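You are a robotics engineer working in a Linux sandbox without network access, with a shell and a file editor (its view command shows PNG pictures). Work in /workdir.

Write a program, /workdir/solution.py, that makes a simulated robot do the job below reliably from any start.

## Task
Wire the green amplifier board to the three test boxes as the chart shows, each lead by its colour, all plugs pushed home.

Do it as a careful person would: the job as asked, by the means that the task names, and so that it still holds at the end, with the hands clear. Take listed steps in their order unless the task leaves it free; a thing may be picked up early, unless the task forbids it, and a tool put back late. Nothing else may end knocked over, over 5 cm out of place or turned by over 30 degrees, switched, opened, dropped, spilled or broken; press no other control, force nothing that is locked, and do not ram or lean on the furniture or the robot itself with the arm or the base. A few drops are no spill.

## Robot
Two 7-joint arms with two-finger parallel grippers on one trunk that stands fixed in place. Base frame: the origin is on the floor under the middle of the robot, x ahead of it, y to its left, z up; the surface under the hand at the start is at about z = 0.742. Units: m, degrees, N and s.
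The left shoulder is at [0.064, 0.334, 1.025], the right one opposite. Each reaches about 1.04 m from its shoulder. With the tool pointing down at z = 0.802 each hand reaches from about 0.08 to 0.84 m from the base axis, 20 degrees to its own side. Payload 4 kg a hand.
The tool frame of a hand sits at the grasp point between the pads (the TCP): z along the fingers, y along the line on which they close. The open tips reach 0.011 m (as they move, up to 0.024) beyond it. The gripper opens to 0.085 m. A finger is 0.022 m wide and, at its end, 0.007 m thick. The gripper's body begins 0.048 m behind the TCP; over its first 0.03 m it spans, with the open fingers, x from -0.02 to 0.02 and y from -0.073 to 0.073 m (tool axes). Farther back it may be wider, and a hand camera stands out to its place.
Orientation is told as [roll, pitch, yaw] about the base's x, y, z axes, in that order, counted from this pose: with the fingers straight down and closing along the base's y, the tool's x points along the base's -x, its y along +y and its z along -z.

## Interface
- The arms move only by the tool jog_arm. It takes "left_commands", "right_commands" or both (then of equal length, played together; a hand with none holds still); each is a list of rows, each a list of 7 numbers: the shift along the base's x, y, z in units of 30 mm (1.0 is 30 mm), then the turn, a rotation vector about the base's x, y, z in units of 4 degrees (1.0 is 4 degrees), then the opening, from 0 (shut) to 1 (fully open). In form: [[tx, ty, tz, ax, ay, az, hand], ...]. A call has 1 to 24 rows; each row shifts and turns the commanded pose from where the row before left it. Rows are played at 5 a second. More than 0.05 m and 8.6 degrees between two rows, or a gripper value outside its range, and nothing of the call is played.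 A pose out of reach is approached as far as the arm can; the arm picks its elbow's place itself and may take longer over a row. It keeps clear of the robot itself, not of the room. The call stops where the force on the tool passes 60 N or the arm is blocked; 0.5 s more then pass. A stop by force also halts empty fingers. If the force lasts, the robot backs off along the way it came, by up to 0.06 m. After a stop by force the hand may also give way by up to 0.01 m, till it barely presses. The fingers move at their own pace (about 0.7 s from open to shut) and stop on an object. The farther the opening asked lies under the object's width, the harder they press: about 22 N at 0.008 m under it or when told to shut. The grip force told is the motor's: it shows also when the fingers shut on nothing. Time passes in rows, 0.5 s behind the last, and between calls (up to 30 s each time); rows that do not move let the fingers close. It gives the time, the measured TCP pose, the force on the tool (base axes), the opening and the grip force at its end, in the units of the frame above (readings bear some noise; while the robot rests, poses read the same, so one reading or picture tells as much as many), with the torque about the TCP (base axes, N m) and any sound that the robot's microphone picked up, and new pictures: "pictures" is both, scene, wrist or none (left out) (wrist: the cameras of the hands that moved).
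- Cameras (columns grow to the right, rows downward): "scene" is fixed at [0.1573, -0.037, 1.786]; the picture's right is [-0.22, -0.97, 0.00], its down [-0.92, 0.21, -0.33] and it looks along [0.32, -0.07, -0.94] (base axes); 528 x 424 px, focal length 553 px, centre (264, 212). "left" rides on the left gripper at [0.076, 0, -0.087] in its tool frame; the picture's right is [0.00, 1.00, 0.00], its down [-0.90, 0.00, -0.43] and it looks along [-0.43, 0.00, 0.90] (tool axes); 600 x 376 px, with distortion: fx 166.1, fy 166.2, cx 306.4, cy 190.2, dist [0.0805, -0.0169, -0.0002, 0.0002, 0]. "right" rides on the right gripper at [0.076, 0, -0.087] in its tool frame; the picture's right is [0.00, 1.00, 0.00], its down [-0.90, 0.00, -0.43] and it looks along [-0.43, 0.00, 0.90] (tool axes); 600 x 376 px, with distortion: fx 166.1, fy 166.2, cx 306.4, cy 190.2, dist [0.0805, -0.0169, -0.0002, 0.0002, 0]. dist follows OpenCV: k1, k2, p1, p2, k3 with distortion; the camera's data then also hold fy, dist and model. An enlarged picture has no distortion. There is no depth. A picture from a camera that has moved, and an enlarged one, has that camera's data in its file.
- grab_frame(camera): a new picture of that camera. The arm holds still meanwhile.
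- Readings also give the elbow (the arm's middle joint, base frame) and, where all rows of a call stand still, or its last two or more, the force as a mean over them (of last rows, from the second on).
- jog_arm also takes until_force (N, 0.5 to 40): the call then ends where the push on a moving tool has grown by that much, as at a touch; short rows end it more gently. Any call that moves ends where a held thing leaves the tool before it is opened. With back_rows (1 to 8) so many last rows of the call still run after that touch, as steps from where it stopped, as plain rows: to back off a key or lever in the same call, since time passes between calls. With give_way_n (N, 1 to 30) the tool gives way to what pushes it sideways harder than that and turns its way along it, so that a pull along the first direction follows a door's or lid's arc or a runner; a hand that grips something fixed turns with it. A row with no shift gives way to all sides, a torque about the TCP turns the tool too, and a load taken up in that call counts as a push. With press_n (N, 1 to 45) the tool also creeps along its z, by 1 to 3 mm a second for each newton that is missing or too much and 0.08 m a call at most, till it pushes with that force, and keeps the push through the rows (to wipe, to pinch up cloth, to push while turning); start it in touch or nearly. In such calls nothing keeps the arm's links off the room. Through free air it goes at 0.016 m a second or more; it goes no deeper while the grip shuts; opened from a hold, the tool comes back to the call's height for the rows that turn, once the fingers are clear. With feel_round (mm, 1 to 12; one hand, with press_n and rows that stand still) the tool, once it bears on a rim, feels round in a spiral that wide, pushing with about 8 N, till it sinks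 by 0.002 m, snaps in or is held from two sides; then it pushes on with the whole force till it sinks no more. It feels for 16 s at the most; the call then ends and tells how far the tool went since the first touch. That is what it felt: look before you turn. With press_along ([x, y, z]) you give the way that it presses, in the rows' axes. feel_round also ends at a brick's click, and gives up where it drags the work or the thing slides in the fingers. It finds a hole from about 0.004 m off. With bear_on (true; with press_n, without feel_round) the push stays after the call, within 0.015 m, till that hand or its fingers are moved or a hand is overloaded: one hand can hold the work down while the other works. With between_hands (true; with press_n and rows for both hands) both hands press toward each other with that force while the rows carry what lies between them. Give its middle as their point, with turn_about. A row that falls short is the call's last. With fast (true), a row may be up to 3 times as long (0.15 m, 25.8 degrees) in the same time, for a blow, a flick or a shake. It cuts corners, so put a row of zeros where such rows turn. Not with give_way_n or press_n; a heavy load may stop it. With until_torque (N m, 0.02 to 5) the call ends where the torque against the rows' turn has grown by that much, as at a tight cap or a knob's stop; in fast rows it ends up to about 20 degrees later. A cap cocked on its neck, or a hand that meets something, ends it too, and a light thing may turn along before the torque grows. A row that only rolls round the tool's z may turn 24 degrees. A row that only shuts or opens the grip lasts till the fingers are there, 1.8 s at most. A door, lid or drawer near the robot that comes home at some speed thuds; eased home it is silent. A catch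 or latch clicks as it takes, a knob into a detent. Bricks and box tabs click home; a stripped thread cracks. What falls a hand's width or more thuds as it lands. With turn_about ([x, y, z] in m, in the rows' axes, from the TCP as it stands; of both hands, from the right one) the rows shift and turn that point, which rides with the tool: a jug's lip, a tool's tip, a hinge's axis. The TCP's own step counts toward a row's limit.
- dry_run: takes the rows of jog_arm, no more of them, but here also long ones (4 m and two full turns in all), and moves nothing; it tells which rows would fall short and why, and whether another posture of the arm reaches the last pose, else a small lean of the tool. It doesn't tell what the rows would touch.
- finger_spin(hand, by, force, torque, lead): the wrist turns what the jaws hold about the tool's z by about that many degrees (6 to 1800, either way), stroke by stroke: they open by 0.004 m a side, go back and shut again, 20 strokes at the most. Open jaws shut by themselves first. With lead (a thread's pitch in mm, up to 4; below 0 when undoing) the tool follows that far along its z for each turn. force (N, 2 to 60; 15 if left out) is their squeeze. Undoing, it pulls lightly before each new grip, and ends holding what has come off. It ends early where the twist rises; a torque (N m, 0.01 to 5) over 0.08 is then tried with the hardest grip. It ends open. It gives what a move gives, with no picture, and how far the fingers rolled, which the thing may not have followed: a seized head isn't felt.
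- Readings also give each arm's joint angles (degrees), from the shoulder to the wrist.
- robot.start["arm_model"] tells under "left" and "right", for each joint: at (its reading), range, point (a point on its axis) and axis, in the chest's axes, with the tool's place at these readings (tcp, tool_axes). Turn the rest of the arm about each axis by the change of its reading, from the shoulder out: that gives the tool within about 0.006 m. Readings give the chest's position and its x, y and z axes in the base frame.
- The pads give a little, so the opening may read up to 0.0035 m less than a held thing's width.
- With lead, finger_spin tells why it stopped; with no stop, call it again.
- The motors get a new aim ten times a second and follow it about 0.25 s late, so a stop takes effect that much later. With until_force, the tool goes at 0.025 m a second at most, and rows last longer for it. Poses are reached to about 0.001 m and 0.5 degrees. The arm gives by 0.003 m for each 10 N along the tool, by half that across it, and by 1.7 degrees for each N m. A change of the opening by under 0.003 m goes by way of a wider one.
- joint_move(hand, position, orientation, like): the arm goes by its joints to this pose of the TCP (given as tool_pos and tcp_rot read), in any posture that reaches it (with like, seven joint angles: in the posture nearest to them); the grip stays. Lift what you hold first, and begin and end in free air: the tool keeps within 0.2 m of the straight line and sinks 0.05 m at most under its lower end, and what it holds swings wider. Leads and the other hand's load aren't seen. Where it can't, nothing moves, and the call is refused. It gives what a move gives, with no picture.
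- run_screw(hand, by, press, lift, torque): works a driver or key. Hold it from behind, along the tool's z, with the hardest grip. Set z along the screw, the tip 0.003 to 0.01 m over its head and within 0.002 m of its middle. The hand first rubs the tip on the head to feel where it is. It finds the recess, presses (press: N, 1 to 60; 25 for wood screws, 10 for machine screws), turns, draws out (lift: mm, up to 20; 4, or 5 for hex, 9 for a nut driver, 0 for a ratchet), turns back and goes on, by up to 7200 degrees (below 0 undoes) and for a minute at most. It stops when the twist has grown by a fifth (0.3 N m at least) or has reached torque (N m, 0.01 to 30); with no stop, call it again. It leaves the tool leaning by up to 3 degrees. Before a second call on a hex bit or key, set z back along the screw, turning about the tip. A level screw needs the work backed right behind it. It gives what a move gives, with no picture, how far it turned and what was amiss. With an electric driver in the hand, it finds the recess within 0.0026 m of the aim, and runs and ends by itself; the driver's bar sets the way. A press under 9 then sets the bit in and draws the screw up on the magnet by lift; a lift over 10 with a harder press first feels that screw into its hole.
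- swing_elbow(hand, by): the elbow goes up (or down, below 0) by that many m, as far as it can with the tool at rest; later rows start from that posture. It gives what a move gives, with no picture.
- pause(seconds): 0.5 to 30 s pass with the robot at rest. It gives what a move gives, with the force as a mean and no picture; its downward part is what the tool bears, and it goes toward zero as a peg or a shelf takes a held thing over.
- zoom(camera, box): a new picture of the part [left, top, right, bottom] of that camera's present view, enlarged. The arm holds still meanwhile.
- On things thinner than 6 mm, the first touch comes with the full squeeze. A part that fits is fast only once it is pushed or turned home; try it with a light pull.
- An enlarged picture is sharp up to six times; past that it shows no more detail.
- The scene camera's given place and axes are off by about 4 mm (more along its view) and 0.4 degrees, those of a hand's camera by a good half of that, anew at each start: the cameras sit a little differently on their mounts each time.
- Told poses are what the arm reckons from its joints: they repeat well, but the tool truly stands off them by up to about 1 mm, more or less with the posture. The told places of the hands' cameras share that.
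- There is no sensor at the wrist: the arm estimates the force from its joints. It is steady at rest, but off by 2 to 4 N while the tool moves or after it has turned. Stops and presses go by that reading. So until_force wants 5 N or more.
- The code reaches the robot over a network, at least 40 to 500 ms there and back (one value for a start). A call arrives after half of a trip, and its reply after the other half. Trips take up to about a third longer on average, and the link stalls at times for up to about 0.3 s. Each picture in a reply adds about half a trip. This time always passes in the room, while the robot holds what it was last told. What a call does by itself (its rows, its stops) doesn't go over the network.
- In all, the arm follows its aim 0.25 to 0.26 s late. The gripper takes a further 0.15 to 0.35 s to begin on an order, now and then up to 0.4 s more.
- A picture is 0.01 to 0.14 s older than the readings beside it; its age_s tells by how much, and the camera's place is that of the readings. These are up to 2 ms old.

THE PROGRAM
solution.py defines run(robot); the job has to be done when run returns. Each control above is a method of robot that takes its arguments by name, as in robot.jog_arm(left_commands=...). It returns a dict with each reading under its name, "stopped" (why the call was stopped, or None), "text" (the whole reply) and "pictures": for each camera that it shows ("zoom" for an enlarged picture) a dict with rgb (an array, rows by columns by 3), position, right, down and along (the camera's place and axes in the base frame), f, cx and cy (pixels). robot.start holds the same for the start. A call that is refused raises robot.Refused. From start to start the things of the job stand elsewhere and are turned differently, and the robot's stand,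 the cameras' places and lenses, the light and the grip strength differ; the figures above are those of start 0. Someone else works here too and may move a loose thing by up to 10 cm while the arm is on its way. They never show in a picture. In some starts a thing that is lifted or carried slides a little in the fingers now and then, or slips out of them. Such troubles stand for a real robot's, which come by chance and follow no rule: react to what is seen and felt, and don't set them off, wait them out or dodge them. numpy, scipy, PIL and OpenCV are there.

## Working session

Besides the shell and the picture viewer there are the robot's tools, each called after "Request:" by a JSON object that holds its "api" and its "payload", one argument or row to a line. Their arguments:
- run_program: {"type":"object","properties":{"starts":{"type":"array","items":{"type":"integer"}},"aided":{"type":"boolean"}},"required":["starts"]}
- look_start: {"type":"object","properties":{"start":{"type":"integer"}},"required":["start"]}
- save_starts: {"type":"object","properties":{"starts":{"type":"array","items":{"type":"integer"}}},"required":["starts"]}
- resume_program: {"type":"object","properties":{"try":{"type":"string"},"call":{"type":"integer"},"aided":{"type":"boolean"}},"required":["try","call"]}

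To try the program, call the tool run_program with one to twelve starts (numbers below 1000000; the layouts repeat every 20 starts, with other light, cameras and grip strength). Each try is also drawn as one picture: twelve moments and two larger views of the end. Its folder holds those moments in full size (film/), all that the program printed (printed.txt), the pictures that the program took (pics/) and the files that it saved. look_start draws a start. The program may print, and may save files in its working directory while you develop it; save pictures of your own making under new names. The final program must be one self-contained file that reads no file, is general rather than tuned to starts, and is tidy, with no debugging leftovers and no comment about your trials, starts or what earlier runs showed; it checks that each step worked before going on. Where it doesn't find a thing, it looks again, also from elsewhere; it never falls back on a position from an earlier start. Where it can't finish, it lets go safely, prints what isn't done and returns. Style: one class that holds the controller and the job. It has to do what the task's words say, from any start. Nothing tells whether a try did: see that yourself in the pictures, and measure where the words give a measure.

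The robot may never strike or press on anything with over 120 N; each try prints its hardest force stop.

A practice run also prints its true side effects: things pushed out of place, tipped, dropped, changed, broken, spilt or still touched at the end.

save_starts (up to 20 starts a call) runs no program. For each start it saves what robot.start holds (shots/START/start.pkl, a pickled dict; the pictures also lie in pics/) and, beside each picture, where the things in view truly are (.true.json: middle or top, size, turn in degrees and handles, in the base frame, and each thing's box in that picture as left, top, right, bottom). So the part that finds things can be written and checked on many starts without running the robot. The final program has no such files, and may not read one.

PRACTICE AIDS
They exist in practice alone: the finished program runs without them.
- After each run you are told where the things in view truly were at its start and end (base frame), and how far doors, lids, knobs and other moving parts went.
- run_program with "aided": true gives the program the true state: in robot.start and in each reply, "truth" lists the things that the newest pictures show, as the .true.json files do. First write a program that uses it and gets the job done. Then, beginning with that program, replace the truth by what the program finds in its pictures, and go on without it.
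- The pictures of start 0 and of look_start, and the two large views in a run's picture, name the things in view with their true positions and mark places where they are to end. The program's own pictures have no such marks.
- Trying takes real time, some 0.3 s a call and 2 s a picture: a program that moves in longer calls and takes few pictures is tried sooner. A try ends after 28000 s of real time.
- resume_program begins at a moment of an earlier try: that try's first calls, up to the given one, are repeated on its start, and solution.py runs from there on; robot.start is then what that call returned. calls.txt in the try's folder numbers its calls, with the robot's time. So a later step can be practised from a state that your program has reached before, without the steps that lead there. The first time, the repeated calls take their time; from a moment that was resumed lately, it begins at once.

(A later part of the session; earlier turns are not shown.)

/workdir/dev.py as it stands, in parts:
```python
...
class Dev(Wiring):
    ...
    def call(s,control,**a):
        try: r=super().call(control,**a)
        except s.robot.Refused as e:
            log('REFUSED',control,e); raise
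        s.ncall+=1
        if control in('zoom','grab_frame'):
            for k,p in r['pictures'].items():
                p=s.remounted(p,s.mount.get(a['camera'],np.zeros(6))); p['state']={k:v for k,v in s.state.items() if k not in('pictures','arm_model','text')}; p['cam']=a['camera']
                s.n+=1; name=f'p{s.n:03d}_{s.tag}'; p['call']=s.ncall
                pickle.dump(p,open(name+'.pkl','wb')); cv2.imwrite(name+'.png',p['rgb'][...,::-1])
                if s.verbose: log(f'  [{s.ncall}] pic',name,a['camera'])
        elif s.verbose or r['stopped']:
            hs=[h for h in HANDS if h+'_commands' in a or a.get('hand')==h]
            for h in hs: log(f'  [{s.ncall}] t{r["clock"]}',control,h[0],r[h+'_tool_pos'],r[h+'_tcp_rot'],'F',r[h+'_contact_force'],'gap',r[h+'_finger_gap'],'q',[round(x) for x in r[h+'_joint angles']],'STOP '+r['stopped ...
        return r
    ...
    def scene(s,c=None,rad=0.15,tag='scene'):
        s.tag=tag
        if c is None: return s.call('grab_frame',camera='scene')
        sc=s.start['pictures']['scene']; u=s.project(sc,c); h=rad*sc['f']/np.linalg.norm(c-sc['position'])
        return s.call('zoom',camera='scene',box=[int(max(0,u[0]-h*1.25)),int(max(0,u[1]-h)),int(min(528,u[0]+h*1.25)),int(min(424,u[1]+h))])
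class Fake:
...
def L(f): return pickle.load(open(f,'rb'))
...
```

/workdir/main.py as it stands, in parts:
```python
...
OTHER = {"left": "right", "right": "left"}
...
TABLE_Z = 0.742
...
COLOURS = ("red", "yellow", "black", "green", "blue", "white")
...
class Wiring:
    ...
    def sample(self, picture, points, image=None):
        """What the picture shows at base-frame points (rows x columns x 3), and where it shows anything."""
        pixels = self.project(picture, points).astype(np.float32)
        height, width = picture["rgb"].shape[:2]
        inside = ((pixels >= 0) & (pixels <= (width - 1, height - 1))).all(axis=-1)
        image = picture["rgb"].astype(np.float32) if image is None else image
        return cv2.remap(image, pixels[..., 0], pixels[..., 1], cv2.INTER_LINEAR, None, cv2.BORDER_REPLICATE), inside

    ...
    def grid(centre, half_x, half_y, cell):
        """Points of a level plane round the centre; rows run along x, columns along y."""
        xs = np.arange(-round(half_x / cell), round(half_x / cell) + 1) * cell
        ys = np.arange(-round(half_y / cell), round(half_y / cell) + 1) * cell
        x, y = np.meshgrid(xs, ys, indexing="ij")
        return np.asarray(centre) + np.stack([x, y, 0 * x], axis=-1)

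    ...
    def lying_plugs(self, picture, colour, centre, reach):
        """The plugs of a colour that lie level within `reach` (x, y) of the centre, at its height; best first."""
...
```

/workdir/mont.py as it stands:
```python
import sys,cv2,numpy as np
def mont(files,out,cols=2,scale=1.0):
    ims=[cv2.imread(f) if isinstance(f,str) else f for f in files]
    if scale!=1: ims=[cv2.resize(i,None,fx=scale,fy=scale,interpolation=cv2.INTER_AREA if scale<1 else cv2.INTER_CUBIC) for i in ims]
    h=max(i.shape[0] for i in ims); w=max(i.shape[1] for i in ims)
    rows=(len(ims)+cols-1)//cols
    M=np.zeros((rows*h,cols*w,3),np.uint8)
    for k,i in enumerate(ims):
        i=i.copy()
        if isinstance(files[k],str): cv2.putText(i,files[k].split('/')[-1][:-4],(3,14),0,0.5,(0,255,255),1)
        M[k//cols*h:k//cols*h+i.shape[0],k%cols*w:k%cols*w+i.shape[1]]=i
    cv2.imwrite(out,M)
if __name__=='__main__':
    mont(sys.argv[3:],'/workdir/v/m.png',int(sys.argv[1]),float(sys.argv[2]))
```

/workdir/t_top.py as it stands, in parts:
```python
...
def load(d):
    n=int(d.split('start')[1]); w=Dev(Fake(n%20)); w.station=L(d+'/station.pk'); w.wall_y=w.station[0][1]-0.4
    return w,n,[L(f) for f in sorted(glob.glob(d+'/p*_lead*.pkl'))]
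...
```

```bash
cd /workdir/runs/017_start0 && python3 ../../mont.py 3 1.0 p095*.png p096*.png p113*.png p114*.png p115*.png p116*.png p117*.png p118*.png p119*.png; grep -E "NOTE.*(hanging|grip|take \[)" log.txt | sed -n '/\[472\]/,$p' | cut -c1-170
```

```text
NOTE [472] hanging Plug(0.47,[0.5106 0.0434 0.898 ],[0.217 0.075 0.973])
NOTE [474] hanging Plug(0.42,[0.523  0.0214 0.9112],[ 0.245 -0.019  0.969])
NOTE [476] hanging Plug(0.25,[0.5227 0.0241 0.9093],[ 0.245 -0.007  0.97 ])
NOTE [478] hanging Plug(0.45,[0.5196 0.0429 0.898 ],[0.239 0.094 0.967])
NOTE [480] hanging Plug(0.50,[0.5232 0.023  0.9097],[ 0.241 -0.     0.971])
NOTE [480] take [0 35.0000] 0.0889
NOTE [484] grip right 0.2855 [0.006  0.0004 0.0185] [-0.5814 -0.0074 -0.8136] 35.5525 0.0076 was [0.0047 0.     0.0192] [-0.575  -0.     -0.8181]
NOTE [495] hanging Plug(0.64,[0.5033 0.0187 0.9235],[ 0.201 -0.369  0.907])
NOTE [497] hanging Plug(0.54,[0.4984 0.0208 0.9273],[ 0.177 -0.357  0.917])
NOTE [497] take [40 40.0000] 0.2245
NOTE [501] grip left 0.1608 [0.0045 0.0006 0.0173] [-0.6429  0.004  -0.766 ] 40.0068 0.0057 was [0.0055 0.     0.0182] [-0.6432 -0.     -0.7657]
NOTE [511] hanging Plug(0.29,[ 0.5311 -0.0419  0.9609],[0.215 0.023 0.976])
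NOTE [513] hanging Plug(0.31,[0.4713 0.0129 0.9421],[ 0.543 -0.006  0.839])
NOTE [515] hanging Plug(0.16,[0.4706 0.0128 0.9425],[ 0.567 -0.005  0.824])
NOTE [517] hanging Plug(0.32,[0.4508 0.0184 1.0051],[0.407 0.051 0.912])
NOTE [519] hanging Plug(0.17,[0.4444 0.0189 1.0072],[0.459 0.045 0.887])
NOTE [524] hanging Plug(0.61,[0.5054 0.0135 0.9205],[ 0.106 -0.262  0.959])
NOTE [526] hanging Plug(0.53,[0.5028 0.0147 0.9228],[ 0.056 -0.248  0.967])
NOTE [526] take [20 35.0000] 0.0714
NOTE [530] grip left 0.2205 [0.0043 0.0002 0.0201] [-0.5894 -0.0081 -0.8078] 36.1139 0.0079 was [0.0046 0.     0.0198] [-0.5764 -0.     -0.8171]
NOTE [540] hanging Plug(0.44,[ 0.4699 -0.024   0.9163],[ 0.377 -0.038  0.925])
NOTE [542] hanging Plug(0.23,[ 0.4702 -0.0242  0.9161],[ 0.419 -0.066  0.906])
NOTE [544] hanging Plug(0.43,[0.5089 0.0032 0.9189],[ 0.096 -0.118  0.988])
NOTE [546] hanging Plug(0.46,[0.499  0.006  0.9224],[ 0.178 -0.175  0.968])
NOTE [546] take [0 45.0000] 0.2054
NOTE [550] grip left 0.3185 [0.0053 0.     0.0205] [-0.7234 -0.001  -0.6905] 46.3322 0.0085 was [ 0.0071 -0.      0.0183] [-0.7114 -0.     -0.7028]
NOTE [585] hanging Plug(0.34,[ 0.4788 -0.0336  0.9699],[ 0.157 -0.124  0.98 ])
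NOTE [587] hanging Plug(0.27,[0.5299 0.025  0.9438],[ 0.03  -0.23   0.973])
NOTE [589] hanging Plug(0.33,[ 0.4107 -0.0399  0.9574],[ 0.046 -0.026  0.999])
NOTE [591] hanging Plug(0.17,[ 0.412  -0.042   0.9582],[0.011 0.034 0.999])
NOTE [593] hanging Plug(0.31,[ 0.3775 -0.023   0.9683],[ 0.077 -0.048  0.996])
```

View /workdir/v/m.png

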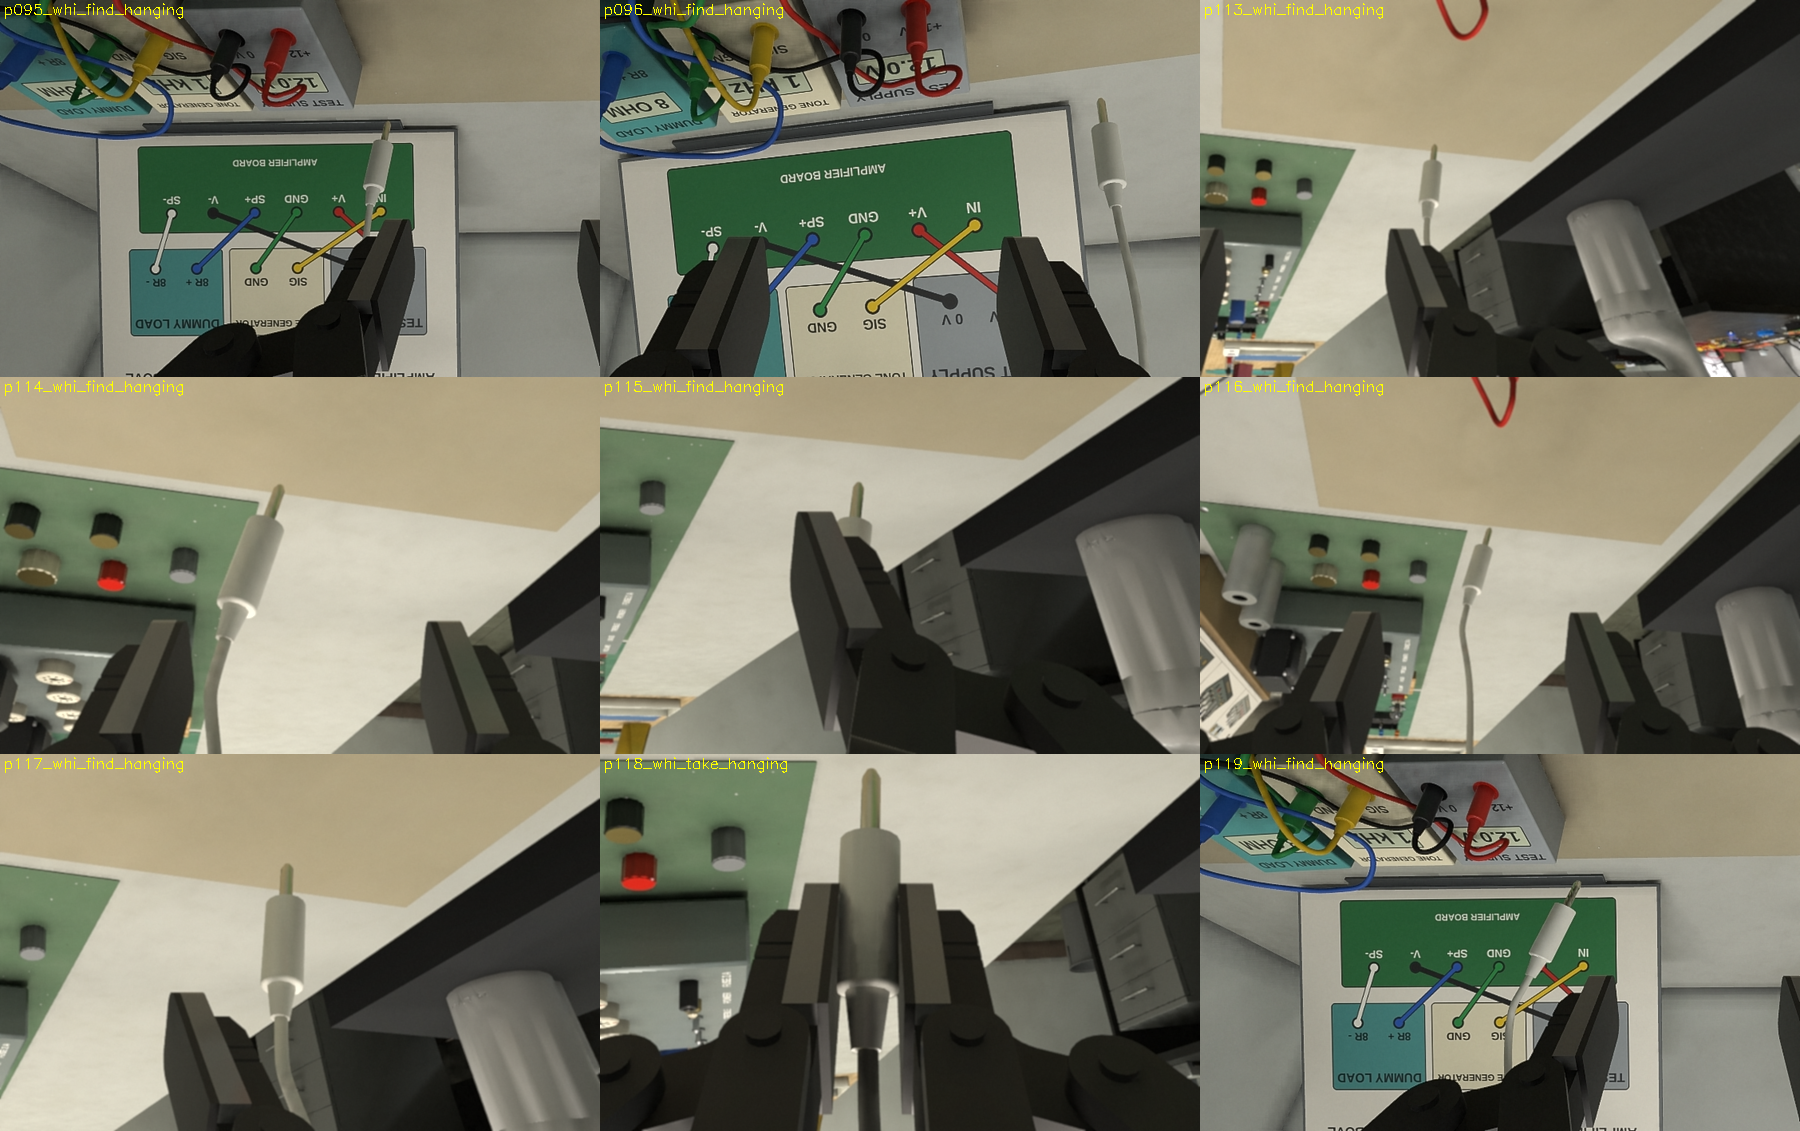

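```bash
cd /workdir && cat > t_hang.py <<'EOF'
from dev import *
import glob,re
rows=[]
for d in sorted(glob.glob(sys.argv[1])):
    fs=sorted(glob.glob(d+'/p*_find_hanging.pkl')); prev=None; out=''
    for f in fs:
        p=L(f); col={c[:3]:c for c in COLOURS}[f.split('_')[-3]]
        st=L(d+f'/state{p["call"]:04d}.pk'); place=np.array([0.52,st['station'][0][1]+0.19,TABLE_Z+0.18])
        T=[t for t in p['state'].get('truth',[]) if t['name']==col+' plug']
        if not T: continue
        t=min(T,key=lambda t:np.linalg.norm(np.array(t['centre'])-place)); n=int(f.split('/')[-1][1:4])
        if prev!=n-1: out+=f"\n{d[-7:]} {col[:3]} {p['cam'][0]} {st['holds'][OTHER[p['cam']]][:2]} "
        prev=n; out+=f" {np.round((np.array(t['centre'])-place)*1000).astype(int).tolist()}/{t.get('tilt')}"
    print(out.replace(', ',','))
EOF
python3 t_hang.py 'runs/017*' | cut -c1-150
```

```text
_start0 red l ac  [-3,12,-20]/4 [-3,11,-20]/4
_start0 red r up  [-18,-65,1]/28 [-8,2,-7]/24 [4,-18,-5]/27 [0,-19,-6]/26 [0,-19,-6]/26
_start0 bla r ac  [8,-3,-17]/5 [7,-2,-17]/5
_start0 bla l up  [-9,8,-1]/22 [-9,8,-1]/22
_start0 yel l ac  [1,7,-19]/4 [1,6,-19]/3
_start0 yel r up  [-8,-18,6]/28 [-8,-18,6]/28
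_start0 gre r ac  [5,-15,-13]/13 [5,-15,-13]/13
_start0 gre l up  [-37,-3,-6]/17 [-37,-3,-6]/17
_start0 blu r ac  [6,2,-14]/5 [7,2,-14]/5
_start0 blu l up  [0,-3,9]/25 [0,-3,9]/25

start14 red l ac  [0,8,-22]/2 [0,7,-22]/2
start14 red r up  [-2,-26,28]/82 [-2,-26,28]/82 [-2,-26,28]/82 [-2,-26,28]/82 [-2,-26,28]/82 [4,-25,25]/79 [4,-25,25]/79 [18,-19,24]/80 [16,-20,24]/79
start14 red r ac  [-3,23,25]/67 [-3,23,25]/67 [-3,23,25]/67 [-3,23,25]/67 [-3,23,25]/67 [-3,23,25]/67 [-7,19,24]/66 [-7,19,24]/66 [-7,19,24]/66 [-7,19
start14 red r ac  [-3,14,18]/66 [-3,14,18]/66 [-3,14,18]/66 [-3,14,18]/66 [-3,14,18]/66
start14 bla r ac  [8,-2,-19]/3 [7,-2,-18]/3
start14 bla l up  [-7,-1,-6]/18 [-7,0,-6]/18
start14 yel l ac  [3,3,-19]/2 [3,4,-19]/2
start14 yel r up  [-29,-88,142]/55 [-31,-87,142]/54 [-29,-88,142]/55 [-29,-88,142]/55 [-29,-88,142]/55 [11,-92,142]/55 [-19,-87,140]/42 [9,-92,142]/54
start14 yel r ac  [15,30,-1]/17 [15,30,-1]/17
start14 yel l up  [-14,10,6]/32 [-14,10,6]/32
start14 gre r ac  [6,11,-15]/2 [6,11,-15]/2
start14 gre l up  [-2,6,4]/18 [-2,6,4]/18
start14 blu r ac  [17,3,-15]/4 [17,3,-15]/4
start14 blu l up  [-3,9,-2]/23 [-3,9,-2]/23

_start2 red l ac  [3,12,-22]/6 [3,11,-22]/6
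_start2 red r up  [-21,-79,158]/96 [-21,-79,157]/95 [-21,-79,157]/95 [-21,-79,157]/94 [-20,-79,156]/93 [14,-82,154]/91 [11,-78,151]/85 [15,-81,152]/88
_start2 red r ac  [27,36,3]/8 [27,36,3]/8
_start2 red l up  [-3,8,21]/46 [-3,8,21]/46 [-2,8,21]/46 [-2,8,21]/46 [-2,8,21]/46
_start2 bla r ac  [9,-3,-16]/3 [9,-3,-16]/3
_start2 bla l up  [-7,0,-5]/18 [-7,0,-5]/18
_start2 yel l ac  [-22,-3,-2]/26 [-22,-3,-2]/26
_start2 yel r up  [-11,-38,-1]/29 [-11,-36,0]/29
_start2 gre r ac  [4,6,-14]/2 [4,6,-14]/2
_start2 gre l up  [-1,6,8]/25 [-1,6,8]/25
_start2 blu r ac  [8,-8,-5]/22 [8,-8,-5]/22
_start2 blu l up  [-23,-17,7]/20 [35,0,9]/34 [11,-2,7]/28 [11,-2,7]/28

_start9 red l ac  [3,1,-22]/2 [3,1,-22]/2
_start9 red r up  [-33,-82,155]/86 [-33,-82,154]/85 [-33,-82,154]/85 [-33,-82,154]/84 [-33,-82,153]/84 [5,-88,152]/82 [2,-85,151]/78 [5,-87,152]/80 [5
_start9 red r ac  [8,14,5]/69 [8,14,5]/69 [8,14,5]/69 [8,14,5]/69 [8,14,5]/69 [8,14,5]/69 [8,14,5]/69 [5,14,5]/70 [5,14,5]/70 [5,14,5]/70
_start9 red r ac  [10,17,7]/68 [10,17,7]/68
_start9 red l up  [1,-30,-37]/13 [50,0,-34]/7 [48,-29,-35]/11 [21,-10,-37]/7 [21,-10,-37]/7
_start9 red r up  [4,-13,15]/68 [4,-13,15]/68 [4,-13,15]/68 [4,-13,15]/68 [4,-13,15]/68
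_start9 bla r ac  [5,-4,-15]/5 [5,-3,-15]/5
_start9 bla l up  [-4,10,-9]/16 [-4,9,-9]/16
_start9 yel l ac  [4,8,-19]/5 [4,8,-19]/5
```

```bash
cd /workdir && sed -n '/>> plug_in \[right green/,/STEP green box/p' runs/017_start0/log.txt | cut -c1-250; echo; grep -n "\[55[012]\]" runs/017_start0/log.txt | cut -c1-220; echo; sed -n '/>> pick \[white/,$p' runs/017_start2/log.txt | grep -v "lying_plugs \[\]" | head -12 | cut -c1-200; grep -A3 "STEP red take False {'left': None, 'right': None}" runs/017_start2/log.txt | tail -3; ls runs/017_start2/ | grep red_look | sed -n 13,20p; ls runs/017_start0 | grep "gre_\|blu_"
```

```text
>> plug_in [right green [box 3] 0] [317]
  [318] t704.7 jog_arm r [0.5401, -0.1635, 0.9337] [-0.7, -35.8, 51.3] F [1.1, 0.6, -0.5] gap 0.0121 q [-3, 22, -10, 116, -55, 26, -87] 
  [319] pic p075_gre_aim right
      truth [([0.544, -0.159, 0.912], 1, 119.0), ([0.45, -0.151, 0.789], 1, -173.0)]
NOTE [319] ring [ 0.1779 -0.3504  0.    ] 0.4563
  [320] t706.5 jog_arm r [0.5145, -0.1939, 0.9096] [-0.1, -36.0, 50.8] F [0.9, 0.8, 1.5] gap 0.0121 q [-12, 23, -14, 122, -63, 24, -73] 
  [321] t708.3 jog_arm r [0.515, -0.1935, 0.8585] [-0.6, -36.1, 51.2] F [0.1, 1.4, 0.8] gap 0.0121 q [-20, 32, -26, 125, -84, 14, -48] 
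  [322] t709.6 swing_elbow r [0.5145, -0.1939, 0.8589] [-0.7, -36.1, 51.3] F [0.0, 2.3, -0.9] gap 0.0121 q [-13, 30, -16, 125, -86, 19, -46] 
  [323] pic p076_gre_aim right
      truth [([0.519, -0.19, 0.837], 1, 119.0), ([0.45, -0.151, 0.789], 0, -173.0)]
NOTE [323] ring [-1.2375  3.075  -0.    ] 0.2808
NOTE [323] grip right 0.6451 [0.005  0.0002 0.0217] [-0.604   0.0002 -0.797 ] 37.1566 0.0096 was [0.0058 0.0004 0.0204] [-0.5878 -0.0074 -0.8089]
  [324] t711.9 jog_arm r [0.5147, -0.1955, 0.8548] [-0.1, -37.2, 50.5] F [0.0, 2.1, -1.5] gap 0.0121 q [-14, 31, -17, 126, -92, 20, -40] 
  [325] t716.2 jog_arm r [0.5129, -0.1957, 0.8515] [-0.2, -37.2, 50.5] F [0.0, 0.6, 0.1] gap 0.0121 q [-14, 32, -16, 127, -94, 20, -37] 
  [326] t718.0 jog_arm r [0.5127, -0.1966, 0.8482] [-0.5, -37.5, 50.5] F [1.1, 1.6, 1.8] gap 0.0121 q [-14, 32, -16, 127, -98, 20, -34] STOP stopped in row 5 (right hand): the force on the tool changed by as much as was asked; the commanded pose now 
NOTE [326] depth 0.0013
  [327] pic p077_gre_enter right
      truth [([0.518, -0.192, 0.826], 2, 118.0), ([0.45, -0.151, 0.789], 0, -172.0)]
NOTE [327] grip right 0.6531 [ 0.0043 -0.0001  0.022 ] [-0.6084  0.0007 -0.7936] 37.4730 0.0094 was [0.005  0.0002 0.0217] [-0.604   0.0002 -0.797 ]
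NOTE [327] missed by [-0.0008 -0.002   0.    ] [ 0.0004 -0.0006 -0.0011]
  [328] t720.0 jog_arm r [0.5124, -0.1962, 0.8524] [0.0, -37.3, 50.3] F [0.7, 0.2, -0.3] gap 0.0121 q [-14, 32, -16, 127, -94, 20, -38] 
  [329] t721.2 jog_arm r [0.5139, -0.1945, 0.8507] [0.0, -37.3, 50.2] F [0.1, -0.4, -0.3] gap 0.0121 q [-14, 32, -16, 127, -95, 20, -37] 
  [330] t723.1 jog_arm r [0.5145, -0.1942, 0.8411] [-0.2, -37.5, 50.3] F [2.5, 2.0, 2.5] gap 0.0121 q [-13, 33, -15, 127, -101, 21, -31] 
NOTE [330] depth 0.0071
  [331] t725.9 jog_arm r [0.5151, -0.1943, 0.8325] [-0.3, -38.0, 50.5] F [-0.5, 0.3, 20.4] gap 0.0121 q [-12, 35, -13, 128, -106, 23, -25] 
   HEARD snap
NOTE [331] pressed 21 0.0156 True
  [332] t726.8 jog_arm r [0.5149, -0.1941, 0.834] [-0.2, -37.7, 50.5] F [2.7, 2.0, 9.5] gap 0.0121 q [-12, 34, -14, 127, -104, 22, -27] 
  [333] t727.8 jog_arm r [0.515, -0.194, 0.8341] [-0.1, -37.5, 50.4] F [4.4, 3.4, 0.6] gap 0.0121 q [-12, 34, -14, 127, -103, 22, -28] 
  [334] pic p078_gre_stands_proud right
      truth [([0.52, -0.189, 0.812], 2, 118.0), ([0.45, -0.151, 0.789], 0, -172.0)]
NOTE [334] stands 0.5217 [ 0.0001 -0.0001  0.0029]
  [335] t730.7 jog_arm r [0.5149, -0.194, 0.834] [0.0, -37.4, 50.4] F [0.0, 1.2, 2.3] gap 0.024 q [-12, 34, -14, 127, -103, 21, -28] 
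  [336] t732.2 jog_arm r [0.4946, -0.2179, 0.8743] [-0.1, -37.4, 50.4] F [-1.0, 0.6, -2.4] gap 0.024 q [-17, 27, -15, 129, -84, 24, -46] 
  [337] t733.4 jog_arm r [0.4946, -0.2178, 0.9325] [-0.1, -37.3, 50.4] F [0.5, 1.4, -0.5] gap 0.024 q [-10, 17, -5, 125, -65, 32, -69] 
  [338] t736.0 jog_arm r [0.4398, -0.4126, 1.1696] [0.2, -14.9, 21.3] F [-0.2, -0.4, -1.3] gap 0.024 q [-1, 1, 20, 85, -11, 83, -137] 
<< plug_in True cpu 2.4
NOTE [338] STEP green box True {'left': None, 'right': None}

1053:  [550] pic p134_whi_take_hanging left
1054:NOTE [550] grip left 0.3185 [0.0053 0.     0.0205] [-0.7234 -0.001  -0.6905] 46.3322 0.0085 was [ 0.0071 -0.      0.0183] [-0.7114 -0.     -0.7028]
1055:  [551] t1243.1 jog_arm l [0.4967, 0.0511, 0.9517] [2.9, -34.5, -1.5] F [0.0, -0.2, -0.3] gap 0.0121 q [45, 22, -4, 110, 52, 37, 93] 
1056:  [551] t1243.1 jog_arm r [0.5418, -0.041, 1.0974] [-0.2, -14.8, 78.5] F [0.9, 0.8, -0.7] gap 0.0117 q [20, 28, -7, 62, -8, 81, -127] 
1057:  [552] t1244.5 jog_arm l [0.5007, 0.07, 0.9548] [2.0, -34.2, 0.6] F [-0.7, 0.3, 0.1] gap 0.0121 q [43, 20, -4, 111, 51, 36, 94] STOP stopped in row 4 (right hand): the force on the tool passed its limit at 60 N (th
1058:  [552] t1244.5 jog_arm r [0.5234, -0.0227, 1.0652] [15.8, -19.3, 74.2] F [3.2, 0.3, -7.6] gap 0.0 q [15, 35, -10, 60, -19, 86, -125] STOP stopped in row 4 (right hand): the force on the tool passed its limit at 60 
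1060:NOTE [552] STEP white take False {'left': 'upright', 'right': None}

>> pick [white] [737]
<< lying_plugs [Plug(0.61,[ 0.4699 -0.4211  0.748 ],[ 0.999 -0.043  0.   ]) Plug(0.53,[ 0.4684 -0.4574  0.748 ],[ 1.    -0.029  0.   ])] cpu 2.6
<< lying_plugs [Plug(0.62,[ 0.4699 -0.4212  0.748 ],[ 0.999 -0.041  0.   ]) Plug(0.52,[ 0.4684 -0.4575  0.748 ],[ 1.   -0.03  0.  ])] cpu 3.5
<< spot_lead Plug(0.62,[ 0.4699 -0.4212  0.748 ],[ 0.999 -0.041  0.   ]) cpu 16.2
  [738] t1726.6 jog_arm r [0.4699, -0.3402, 0.9081] [-0.1, 0.0, 32.2] F [-3.0, -0.7, -0.8] gap 0.0189 q [10, 23, 15, 106, -7, 52, -139] 
  [739] pic p283_whi_pick right
<< lying_plugs [Plug(0.64,[ 0.4693 -0.4211  0.748 ],[ 0.999 -0.037  0.   ]) Plug(0.56,[ 0.4678 -0.4574  0.748 ],[ 1.    -0.031  0.   ])] cpu 1.8
<< pick False cpu 20.2
NOTE [739] STEP white pick False {'left': None, 'right': None}
  [740] t1732.2 jog_arm r [0.4693, -0.3403, 0.9321] [-0.2, -0.1, 32.2] F [-3.1, -0.2, -2.0] gap 0.0189 q [10, 21, 16, 104, -7, 56, -140] 
  [741] t1734.5 jog_arm r [0.4402, -0.3096, 1.171] [0.2, -15.0, 36.6] F [-1.6, -1.1, -0.7] gap 0.0189 q [10, 0, 15, 85, -10, 84, -138] 
>> pick [white] [741]
  [153] t326.4 jog_arm r [0.44, -0.3115, 1.1704] [0.2, -15.6, 36.8] F [-10.1, -1.7, -5.6] gap 0.0496 q [13, 0, 19, 86, -11, 83, -137] 
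>> pick [red] [153]
  [154] t329.1 jog_arm l [0.3939, 0.1304, 1.012] [0.0, -9.9, 1.4] F [0.3, -1.6, -0.7] gap 0.0503 q [49, 8, 15, 106, 4, 59, 143] 
p035_red_look_over.pkl
p035_red_look_over.png
p036_red_look_over.pkl
p036_red_look_over.png
p037_red_look_over.pkl
p037_red_look_over.png
p038_red_look_over.pkl
p038_red_look_over.png
p064_gre_pick.pkl
p064_gre_pick.png
p065_gre_take_lying.pkl
p065_gre_take_lying.png
p066_gre_find_hanging.pkl
p066_gre_find_hanging.png
p067_gre_find_hanging.pkl
p067_gre_find_hanging.png
p068_gre_take_hanging.pkl
p068_gre_take_hanging.png
p069_gre_find_hanging.pkl
p069_gre_find_hanging.png
p070_gre_find_hanging.pkl
p070_gre_find_hanging.png
p071_gre_take_hanging.pkl
p071_gre_take_hanging.png
p072_gre_aim.pkl
p072_gre_aim.png
p073_gre_aim.pkl
p073_gre_aim.png
p074_gre_stands_proud.pkl
p074_gre_stands_proud.png
p075_gre_aim.pkl
p075_gre_aim.png
p076_gre_aim.pkl
p076_gre_aim.png
p077_gre_enter.pkl
p077_gre_enter.png
p078_gre_stands_proud.pkl
p078_gre_stands_proud.png
p079_blu_pick.pkl
p079_blu_pick.png
p080_blu_take_lying.pkl
p080_blu_take_lying.png
p081_blu_find_hanging.pkl
p081_blu_find_hanging.png
p082_blu_find_hanging.pkl
p082_blu_find_hanging.png
p083_blu_take_hanging.pkl
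p083_blu_take_hanging.png
p084_blu_find_hanging.pkl
p084_blu_find_hanging.png
p085_blu_find_hanging.pkl
p085_blu_find_hanging.png
p086_blu_take_hanging.pkl
p086_blu_take_hanging.png
p087_blu_aim.pkl
p087_blu_aim.png
p088_blu_aim.pkl
p088_blu_aim.png
p089_blu_stands_proud.pkl
p089_blu_stands_proud.png
p090_blu_aim.pkl
p090_blu_aim.png
p091_blu_aim.pkl
p091_blu_aim.png
p092_blu_stands_proud.pkl
p092_blu_stands_proud.png
```

```bash
cd /workdir/runs/017_start0 && python3 ../../mont.py 3 1.0 p075*.png p076*.png p077*.png p078*.png p090*.png p091*.png ../017_start2/p283*.png $(ls ../017_start2/p*_red_look_over.png | sed -n '7p;8p'); ls ../017_start2/p*_red_look_over.png | head -14; grep -h "NOTE.*stands" ../017_start*/log.txt | cut -c6-60 | paste - - - -
```

```text
../017_start2/p014_red_look_over.png
../017_start2/p015_red_look_over.png
../017_start2/p016_red_look_over.png
../017_start2/p017_red_look_over.png
../017_start2/p018_red_look_over.png
../017_start2/p019_red_look_over.png
../017_start2/p035_red_look_over.png
../017_start2/p036_red_look_over.png
../017_start2/p037_red_look_over.png
../017_start2/p038_red_look_over.png
../017_start2/p039_red_look_over.png
../017_start2/p040_red_look_over.png
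../017_start2/p051_red_look_over.png
../017_start2/p052_red_look_over.png
[96] stands 0.5294 [ 0.      0.     -0.0017]	[113] stands 0.5325 [ 0.0006 -0.0003 -0.0017]	[169] stands 0.5469 [-0.     -0.      0.0002]	[185] stands 0.2797 [ 0.0004 -0.0002 -0.0011]
[240] stands 0.2817 [-0.0001 -0.0003 -0.002 ]	[257] stands 0.4112 [ 0.0004 -0.0003 -0.0007]	[313] stands 0.3549 [-0.0001 -0.0004 -0.0008]	[334] stands 0.5217 [ 0.0001 -0.0001  0.0029]
[390] stands 0.4476 [-0.0001 -0.0001 -0.0016]	[405] stands 0.4987 [ 0.0003 -0.0003 -0.0014]	[247] stands 0.5270 [ 0.      0.0001 -0.0002]	[264] stands 0.3825 [-0.0001  0.     -0.0007]
[394] stands 0.4514 [-0.      0.0001 -0.002 ]	[410] stands 0.3896 [-0.0004  0.0003 -0.0013]	[477] stands 0.5681 [ 0.      0.0003 -0.0001]	[494] stands 0.4103 [-0.0002  0.0002 -0.0013]
[550] stands 0.5331 [-0.     -0.     -0.0004]	[566] stands 0.4715 [-0.0003  0.0003 -0.0016]	[497] stands 0.5526 [ 0.0001  0.0003 -0.0004]	[513] stands 0.3890 [-0.0003  0.0001 -0.0011]
[570] stands 0.5630 [-0.     -0.0004 -0.    ]	[586] stands 0.4440 [-0.0001  0.0001 -0.0008]	[642] stands 0.5157 [-0.0001 -0.0004  0.0001]	[659] stands 0.5110 [-0.0003  0.0002 -0.0016]
[718] stands 0.5387 [ 0.0001  0.0002 -0.    ]	[733] stands 0.4781 [ 0.     -0.     -0.0001]	[220] stands 0.5759 [-0.     -0.      0.0002]	[323] stands 0.5966 [-0.0001 -0.0004 -0.0004]
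[342] stands 0.4094 [-0.      0.     -0.0017]			
```

View /workdir/v/m.png

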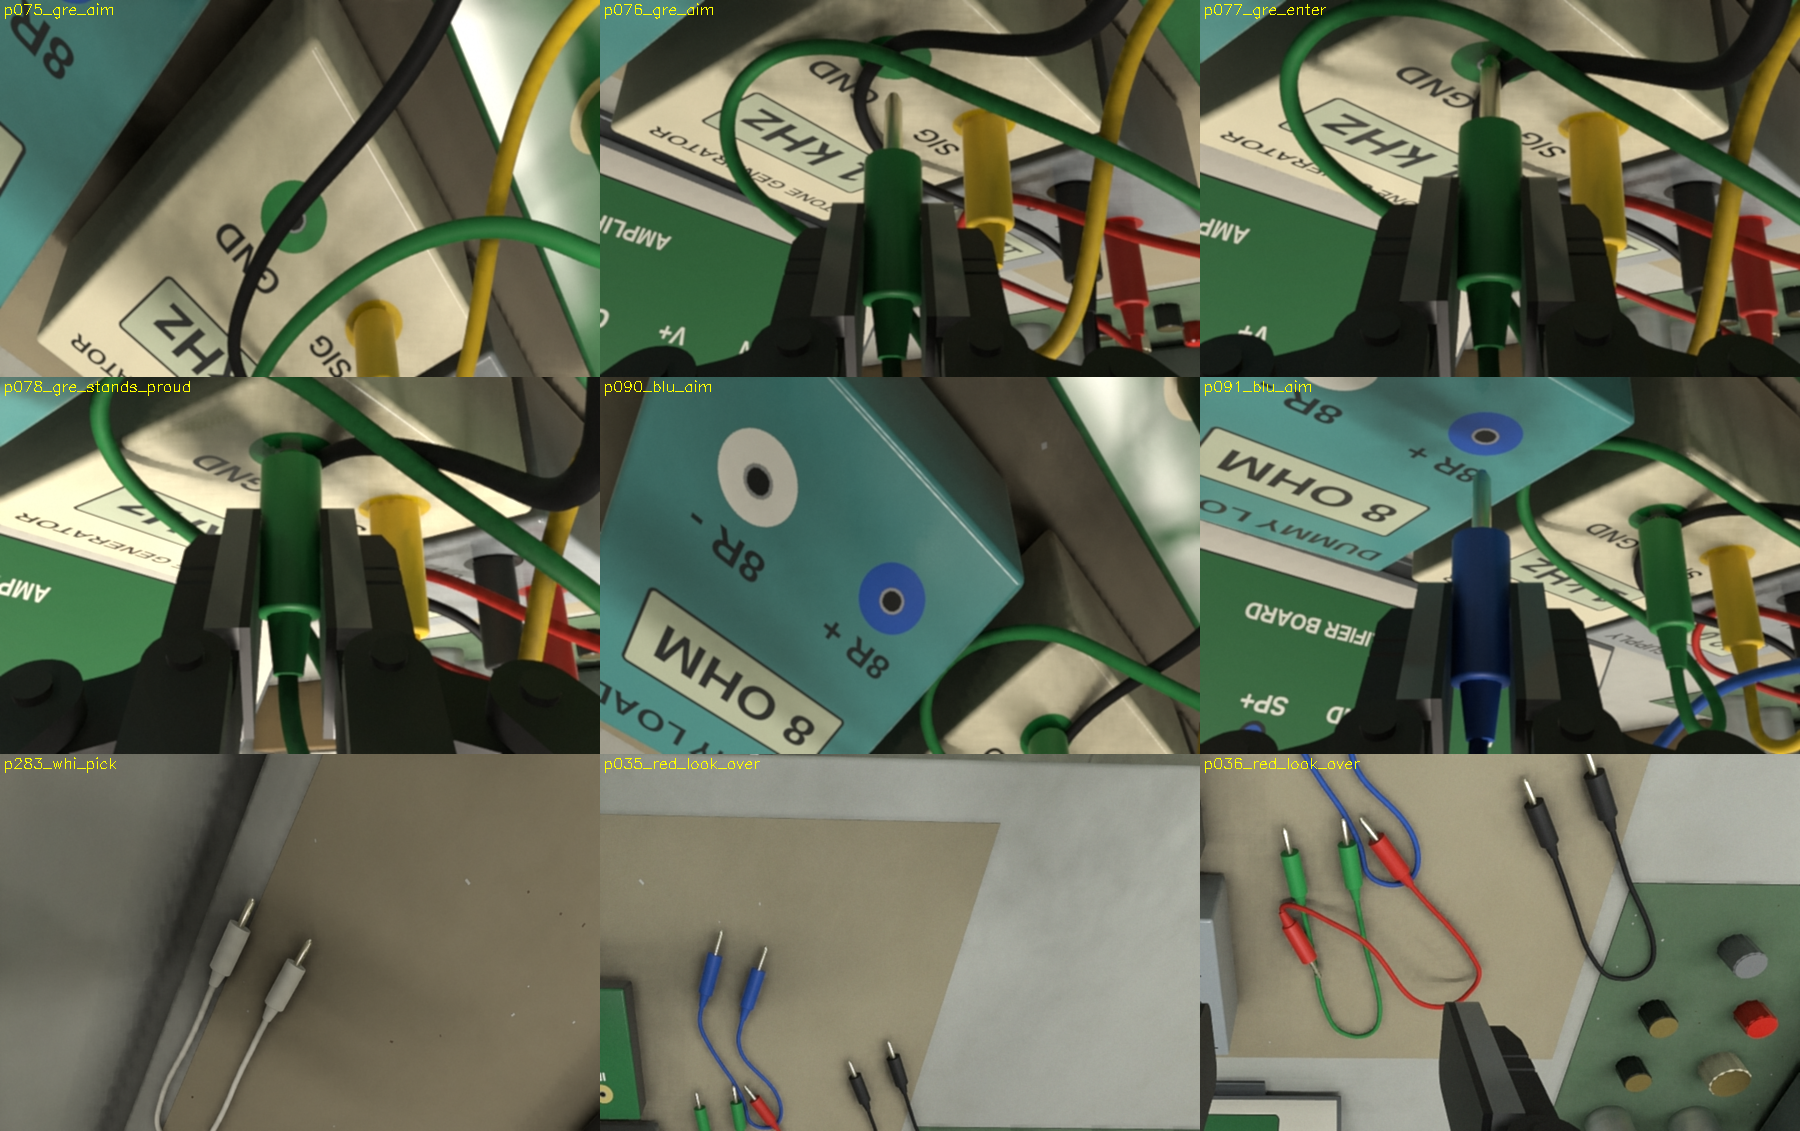

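```bash
cd /workdir && export OMP_NUM_THREADS=1 && cat > /tmp/d2.py <<'EOF'
import sys; sys.path.insert(0,'/workdir')
from dev import *
import json,glob
for n in range(20):
    T=json.load(open(glob.glob(f'shots/{n}/pics/*scene.true.json')[0])); T=T if isinstance(T,list) else T.get('things',T)
    w=[t for t in T if t['name']=='white test lead']
    print(n,[(t['centre'],t.get('size'),t.get('yaw')) for t in w])
w=Wiring(Fake(2)); w.__dict__.update(L('runs/017_start2/state0160.pk'))
for f in sorted(glob.glob('runs/017_start2/p05[1-6]*.pkl')):
    p=L(f); print(f,w.lying_plugs(p,'red',np.array([0.53,0.14,0.748]),(0.1,0.1)))
EOF
python3 /tmp/d2.py | cut -c1-250; python3 mont.py 3 1 runs/017_start2/p05[1-6]*.png; sed -n '/\[153\] t/,/\[163\] t/p' runs/017_start2/log.txt | cut -c1-150
```

```text
0 [([0.514, -0.439, 0.744], None, None)]
1 [([0.653, -0.446, 0.744], None, None)]
2 [([0.56, -0.442, 0.744], None, None)]
3 [([0.632, -0.402, 0.746], None, None)]
4 [([0.513, -0.454, 0.744], None, None)]
5 [([0.687, -0.431, 0.744], None, None)]
6 [([0.535, -0.412, 0.744], None, None)]
7 [([0.696, -0.524, 0.744], None, None)]
8 [([0.499, -0.504, 0.744], None, None)]
9 [([0.617, -0.382, 0.747], None, None)]
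10 [([0.527, -0.322, 0.744], None, None)]
11 [([0.671, -0.383, 0.745], None, None)]
12 [([0.586, -0.511, 0.744], None, None)]
13 [([0.621, -0.356, 0.744], None, None)]
14 [([0.612, -0.37, 0.744], None, None)]
15 [([0.516, -0.406, 0.744], None, None)]
16 [([0.551, -0.369, 0.744], None, None)]
17 [([0.603, -0.385, 0.744], None, None)]
18 [([0.678, -0.372, 0.744], None, None)]
19 [([0.739, -0.299, 0.744], None, None)]
runs/017_start2/p051_red_look_over.pkl []
runs/017_start2/p052_red_look_over.pkl []
runs/017_start2/p053_red_look_over.pkl []
runs/017_start2/p054_red_look_over.pkl []
runs/017_start2/p055_red_look_over.pkl []
runs/017_start2/p056_red_look_over.pkl []
  [153] t326.4 jog_arm r [0.44, -0.3115, 1.1704] [0.2, -15.6, 36.8] F [-10.1, -1.7, -5.6] gap 0.0496 q [13, 0, 19, 86, -11, 83, -137] 
>> pick [red] [153]
  [154] t329.1 jog_arm l [0.3939, 0.1304, 1.012] [0.0, -9.9, 1.4] F [0.3, -1.6, -0.7] gap 0.0503 q [49, 8, 15, 106, 4, 59, 143] 
  [155] pic p051_red_look_over left
      truth [([0.518, 0.087, 0.758], 57, -62.0), ([0.525, 0.147, 0.754], 67, -52.0)]
  [156] pic p052_red_look_over left
      truth [([0.518, 0.087, 0.758], 57, -62.0), ([0.525, 0.147, 0.754], 67, -52.0)]
  [157] pic p053_red_look_over left
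      truth [([0.518, 0.087, 0.758], 57, -62.0), ([0.525, 0.147, 0.754], 67, -52.0)]
  [158] pic p054_red_look_over left
      truth [([0.518, 0.087, 0.758], 57, -62.0), ([0.525, 0.147, 0.754], 67, -52.0)]
  [159] t333.5 jog_arm l [0.4603, 0.3805, 1.0998] [0.0, -14.7, 39.5] F [-1.1, -1.0, -0.8] gap 0.0503 q [28, 4, 31, 95, 8, 70, 141] 
  [160] t335.3 jog_arm r [0.3932, -0.2693, 1.0121] [-0.1, -10.0, 43.9] F [-8.3, -2.0, -5.0] gap 0.0496 q [17, 1, 13, 113, -8, 58, -137] 
  [161] pic p055_red_look_over right
      truth [([0.518, 0.087, 0.758], 57, -62.0), ([0.525, 0.147, 0.754], 67, -52.0)]
  [162] pic p056_red_look_over right
      truth [([0.518, 0.087, 0.758], 57, -62.0), ([0.525, 0.147, 0.754], 67, -52.0)]
<< lying_plugs [] cpu 0.0
<< lying_plugs [] cpu 3.1
<< lying_plugs [] cpu 0.0
<< lying_plugs [] cpu 3.9
<< lying_plugs [] cpu 0.0
<< lying_plugs [] cpu 0.0
<< lying_plugs [] cpu 0.0
<< lying_plugs [] cpu 2.9
<< lying_plugs [] cpu 0.0
<< lying_plugs [] cpu 3.2
  [163] t351.5 jog_arm r [0.4404, -0.3106, 1.1707] [0.1, -14.8, 37.0] F [-9.1, -2.4, -6.2] gap 0.0496 q [12, 0, 17, 85, -10, 84, -137] 
```

View /workdir/v/m.png

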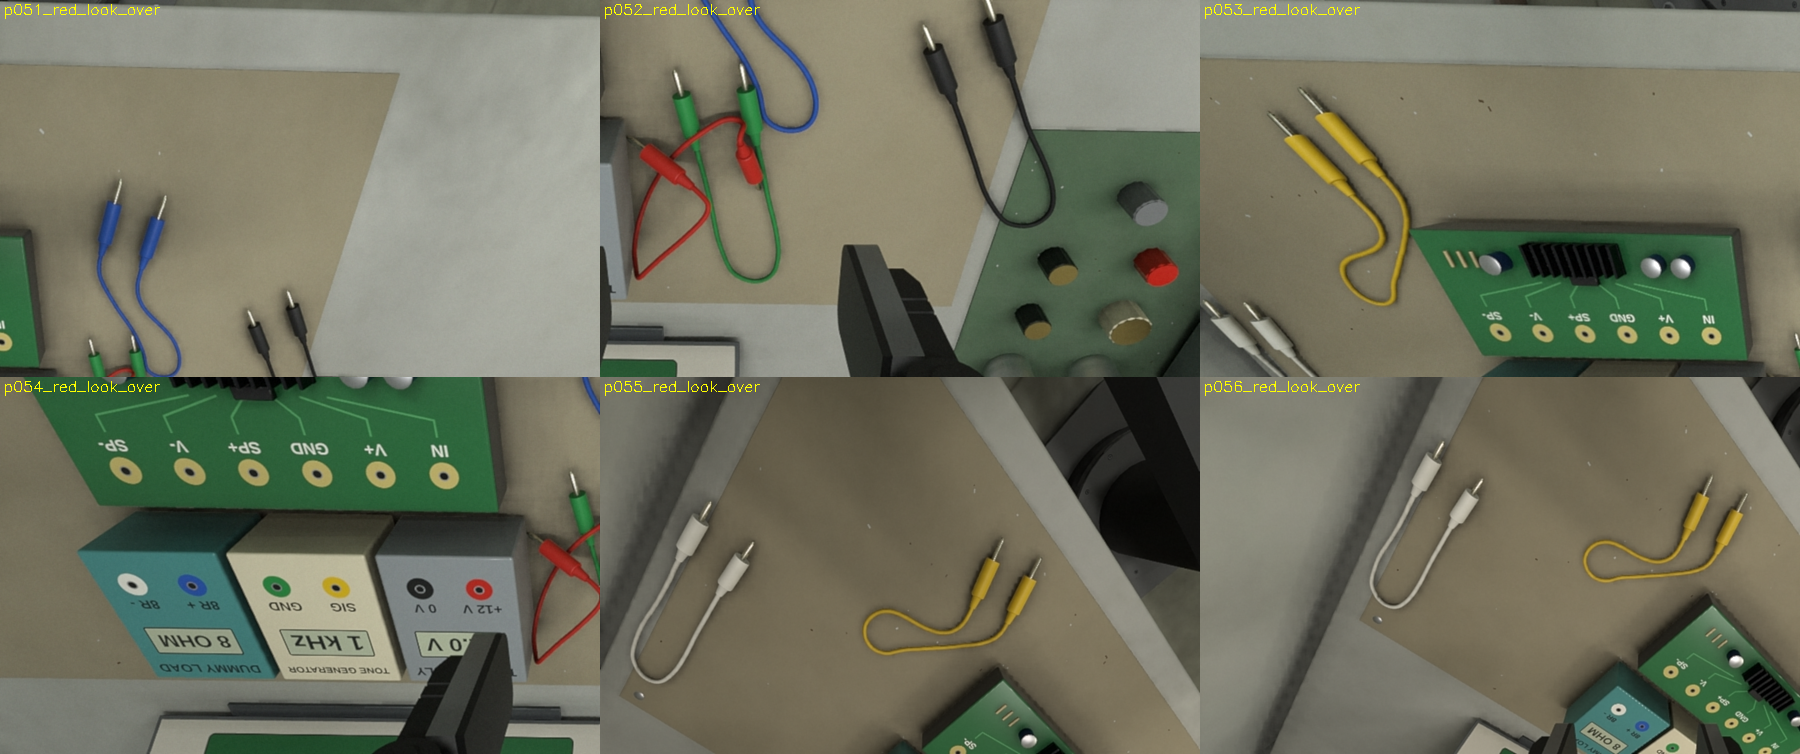

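```bash
cd /workdir && export OMP_NUM_THREADS=1 && cat > /tmp/d2.py <<'EOF'
import sys; sys.path.insert(0,'/workdir')
from dev import *
import json,glob
from mont import mont
ims=[]
for n in range(20):
    T=json.load(open(glob.glob(f'shots/{n}/pics/*scene.true.json')[0])); T=T if isinstance(T,list) else T.get('things',T)
    c=np.array([t for t in T if t['name']=='white test lead'][0]['centre'])
    w=Wiring(Fake(n)); p=w.start['pictures']['scene']
    top,ins=w.sample(p,w.grid((c[0]-0.03,c[1]+0.02,0.746),0.15,0.14,0.001))
    im=np.ascontiguousarray(top[::-1,::-1,::-1].astype(np.uint8))
    for y in(-0.475,-0.525,-0.575):
        u=int(140-(y-c[1]-0.02)*1000); cv2.line(im,(u,0),(u,15),(0,0,255),1)
    cv2.putText(im,f'{n} {c[1]}',(3,295),0,0.5,(0,255,255),1); ims.append(im)
mont(ims,'v/m.png',7,1.0)
EOF
python3 /tmp/d2.py
```

```text
(no output)
```

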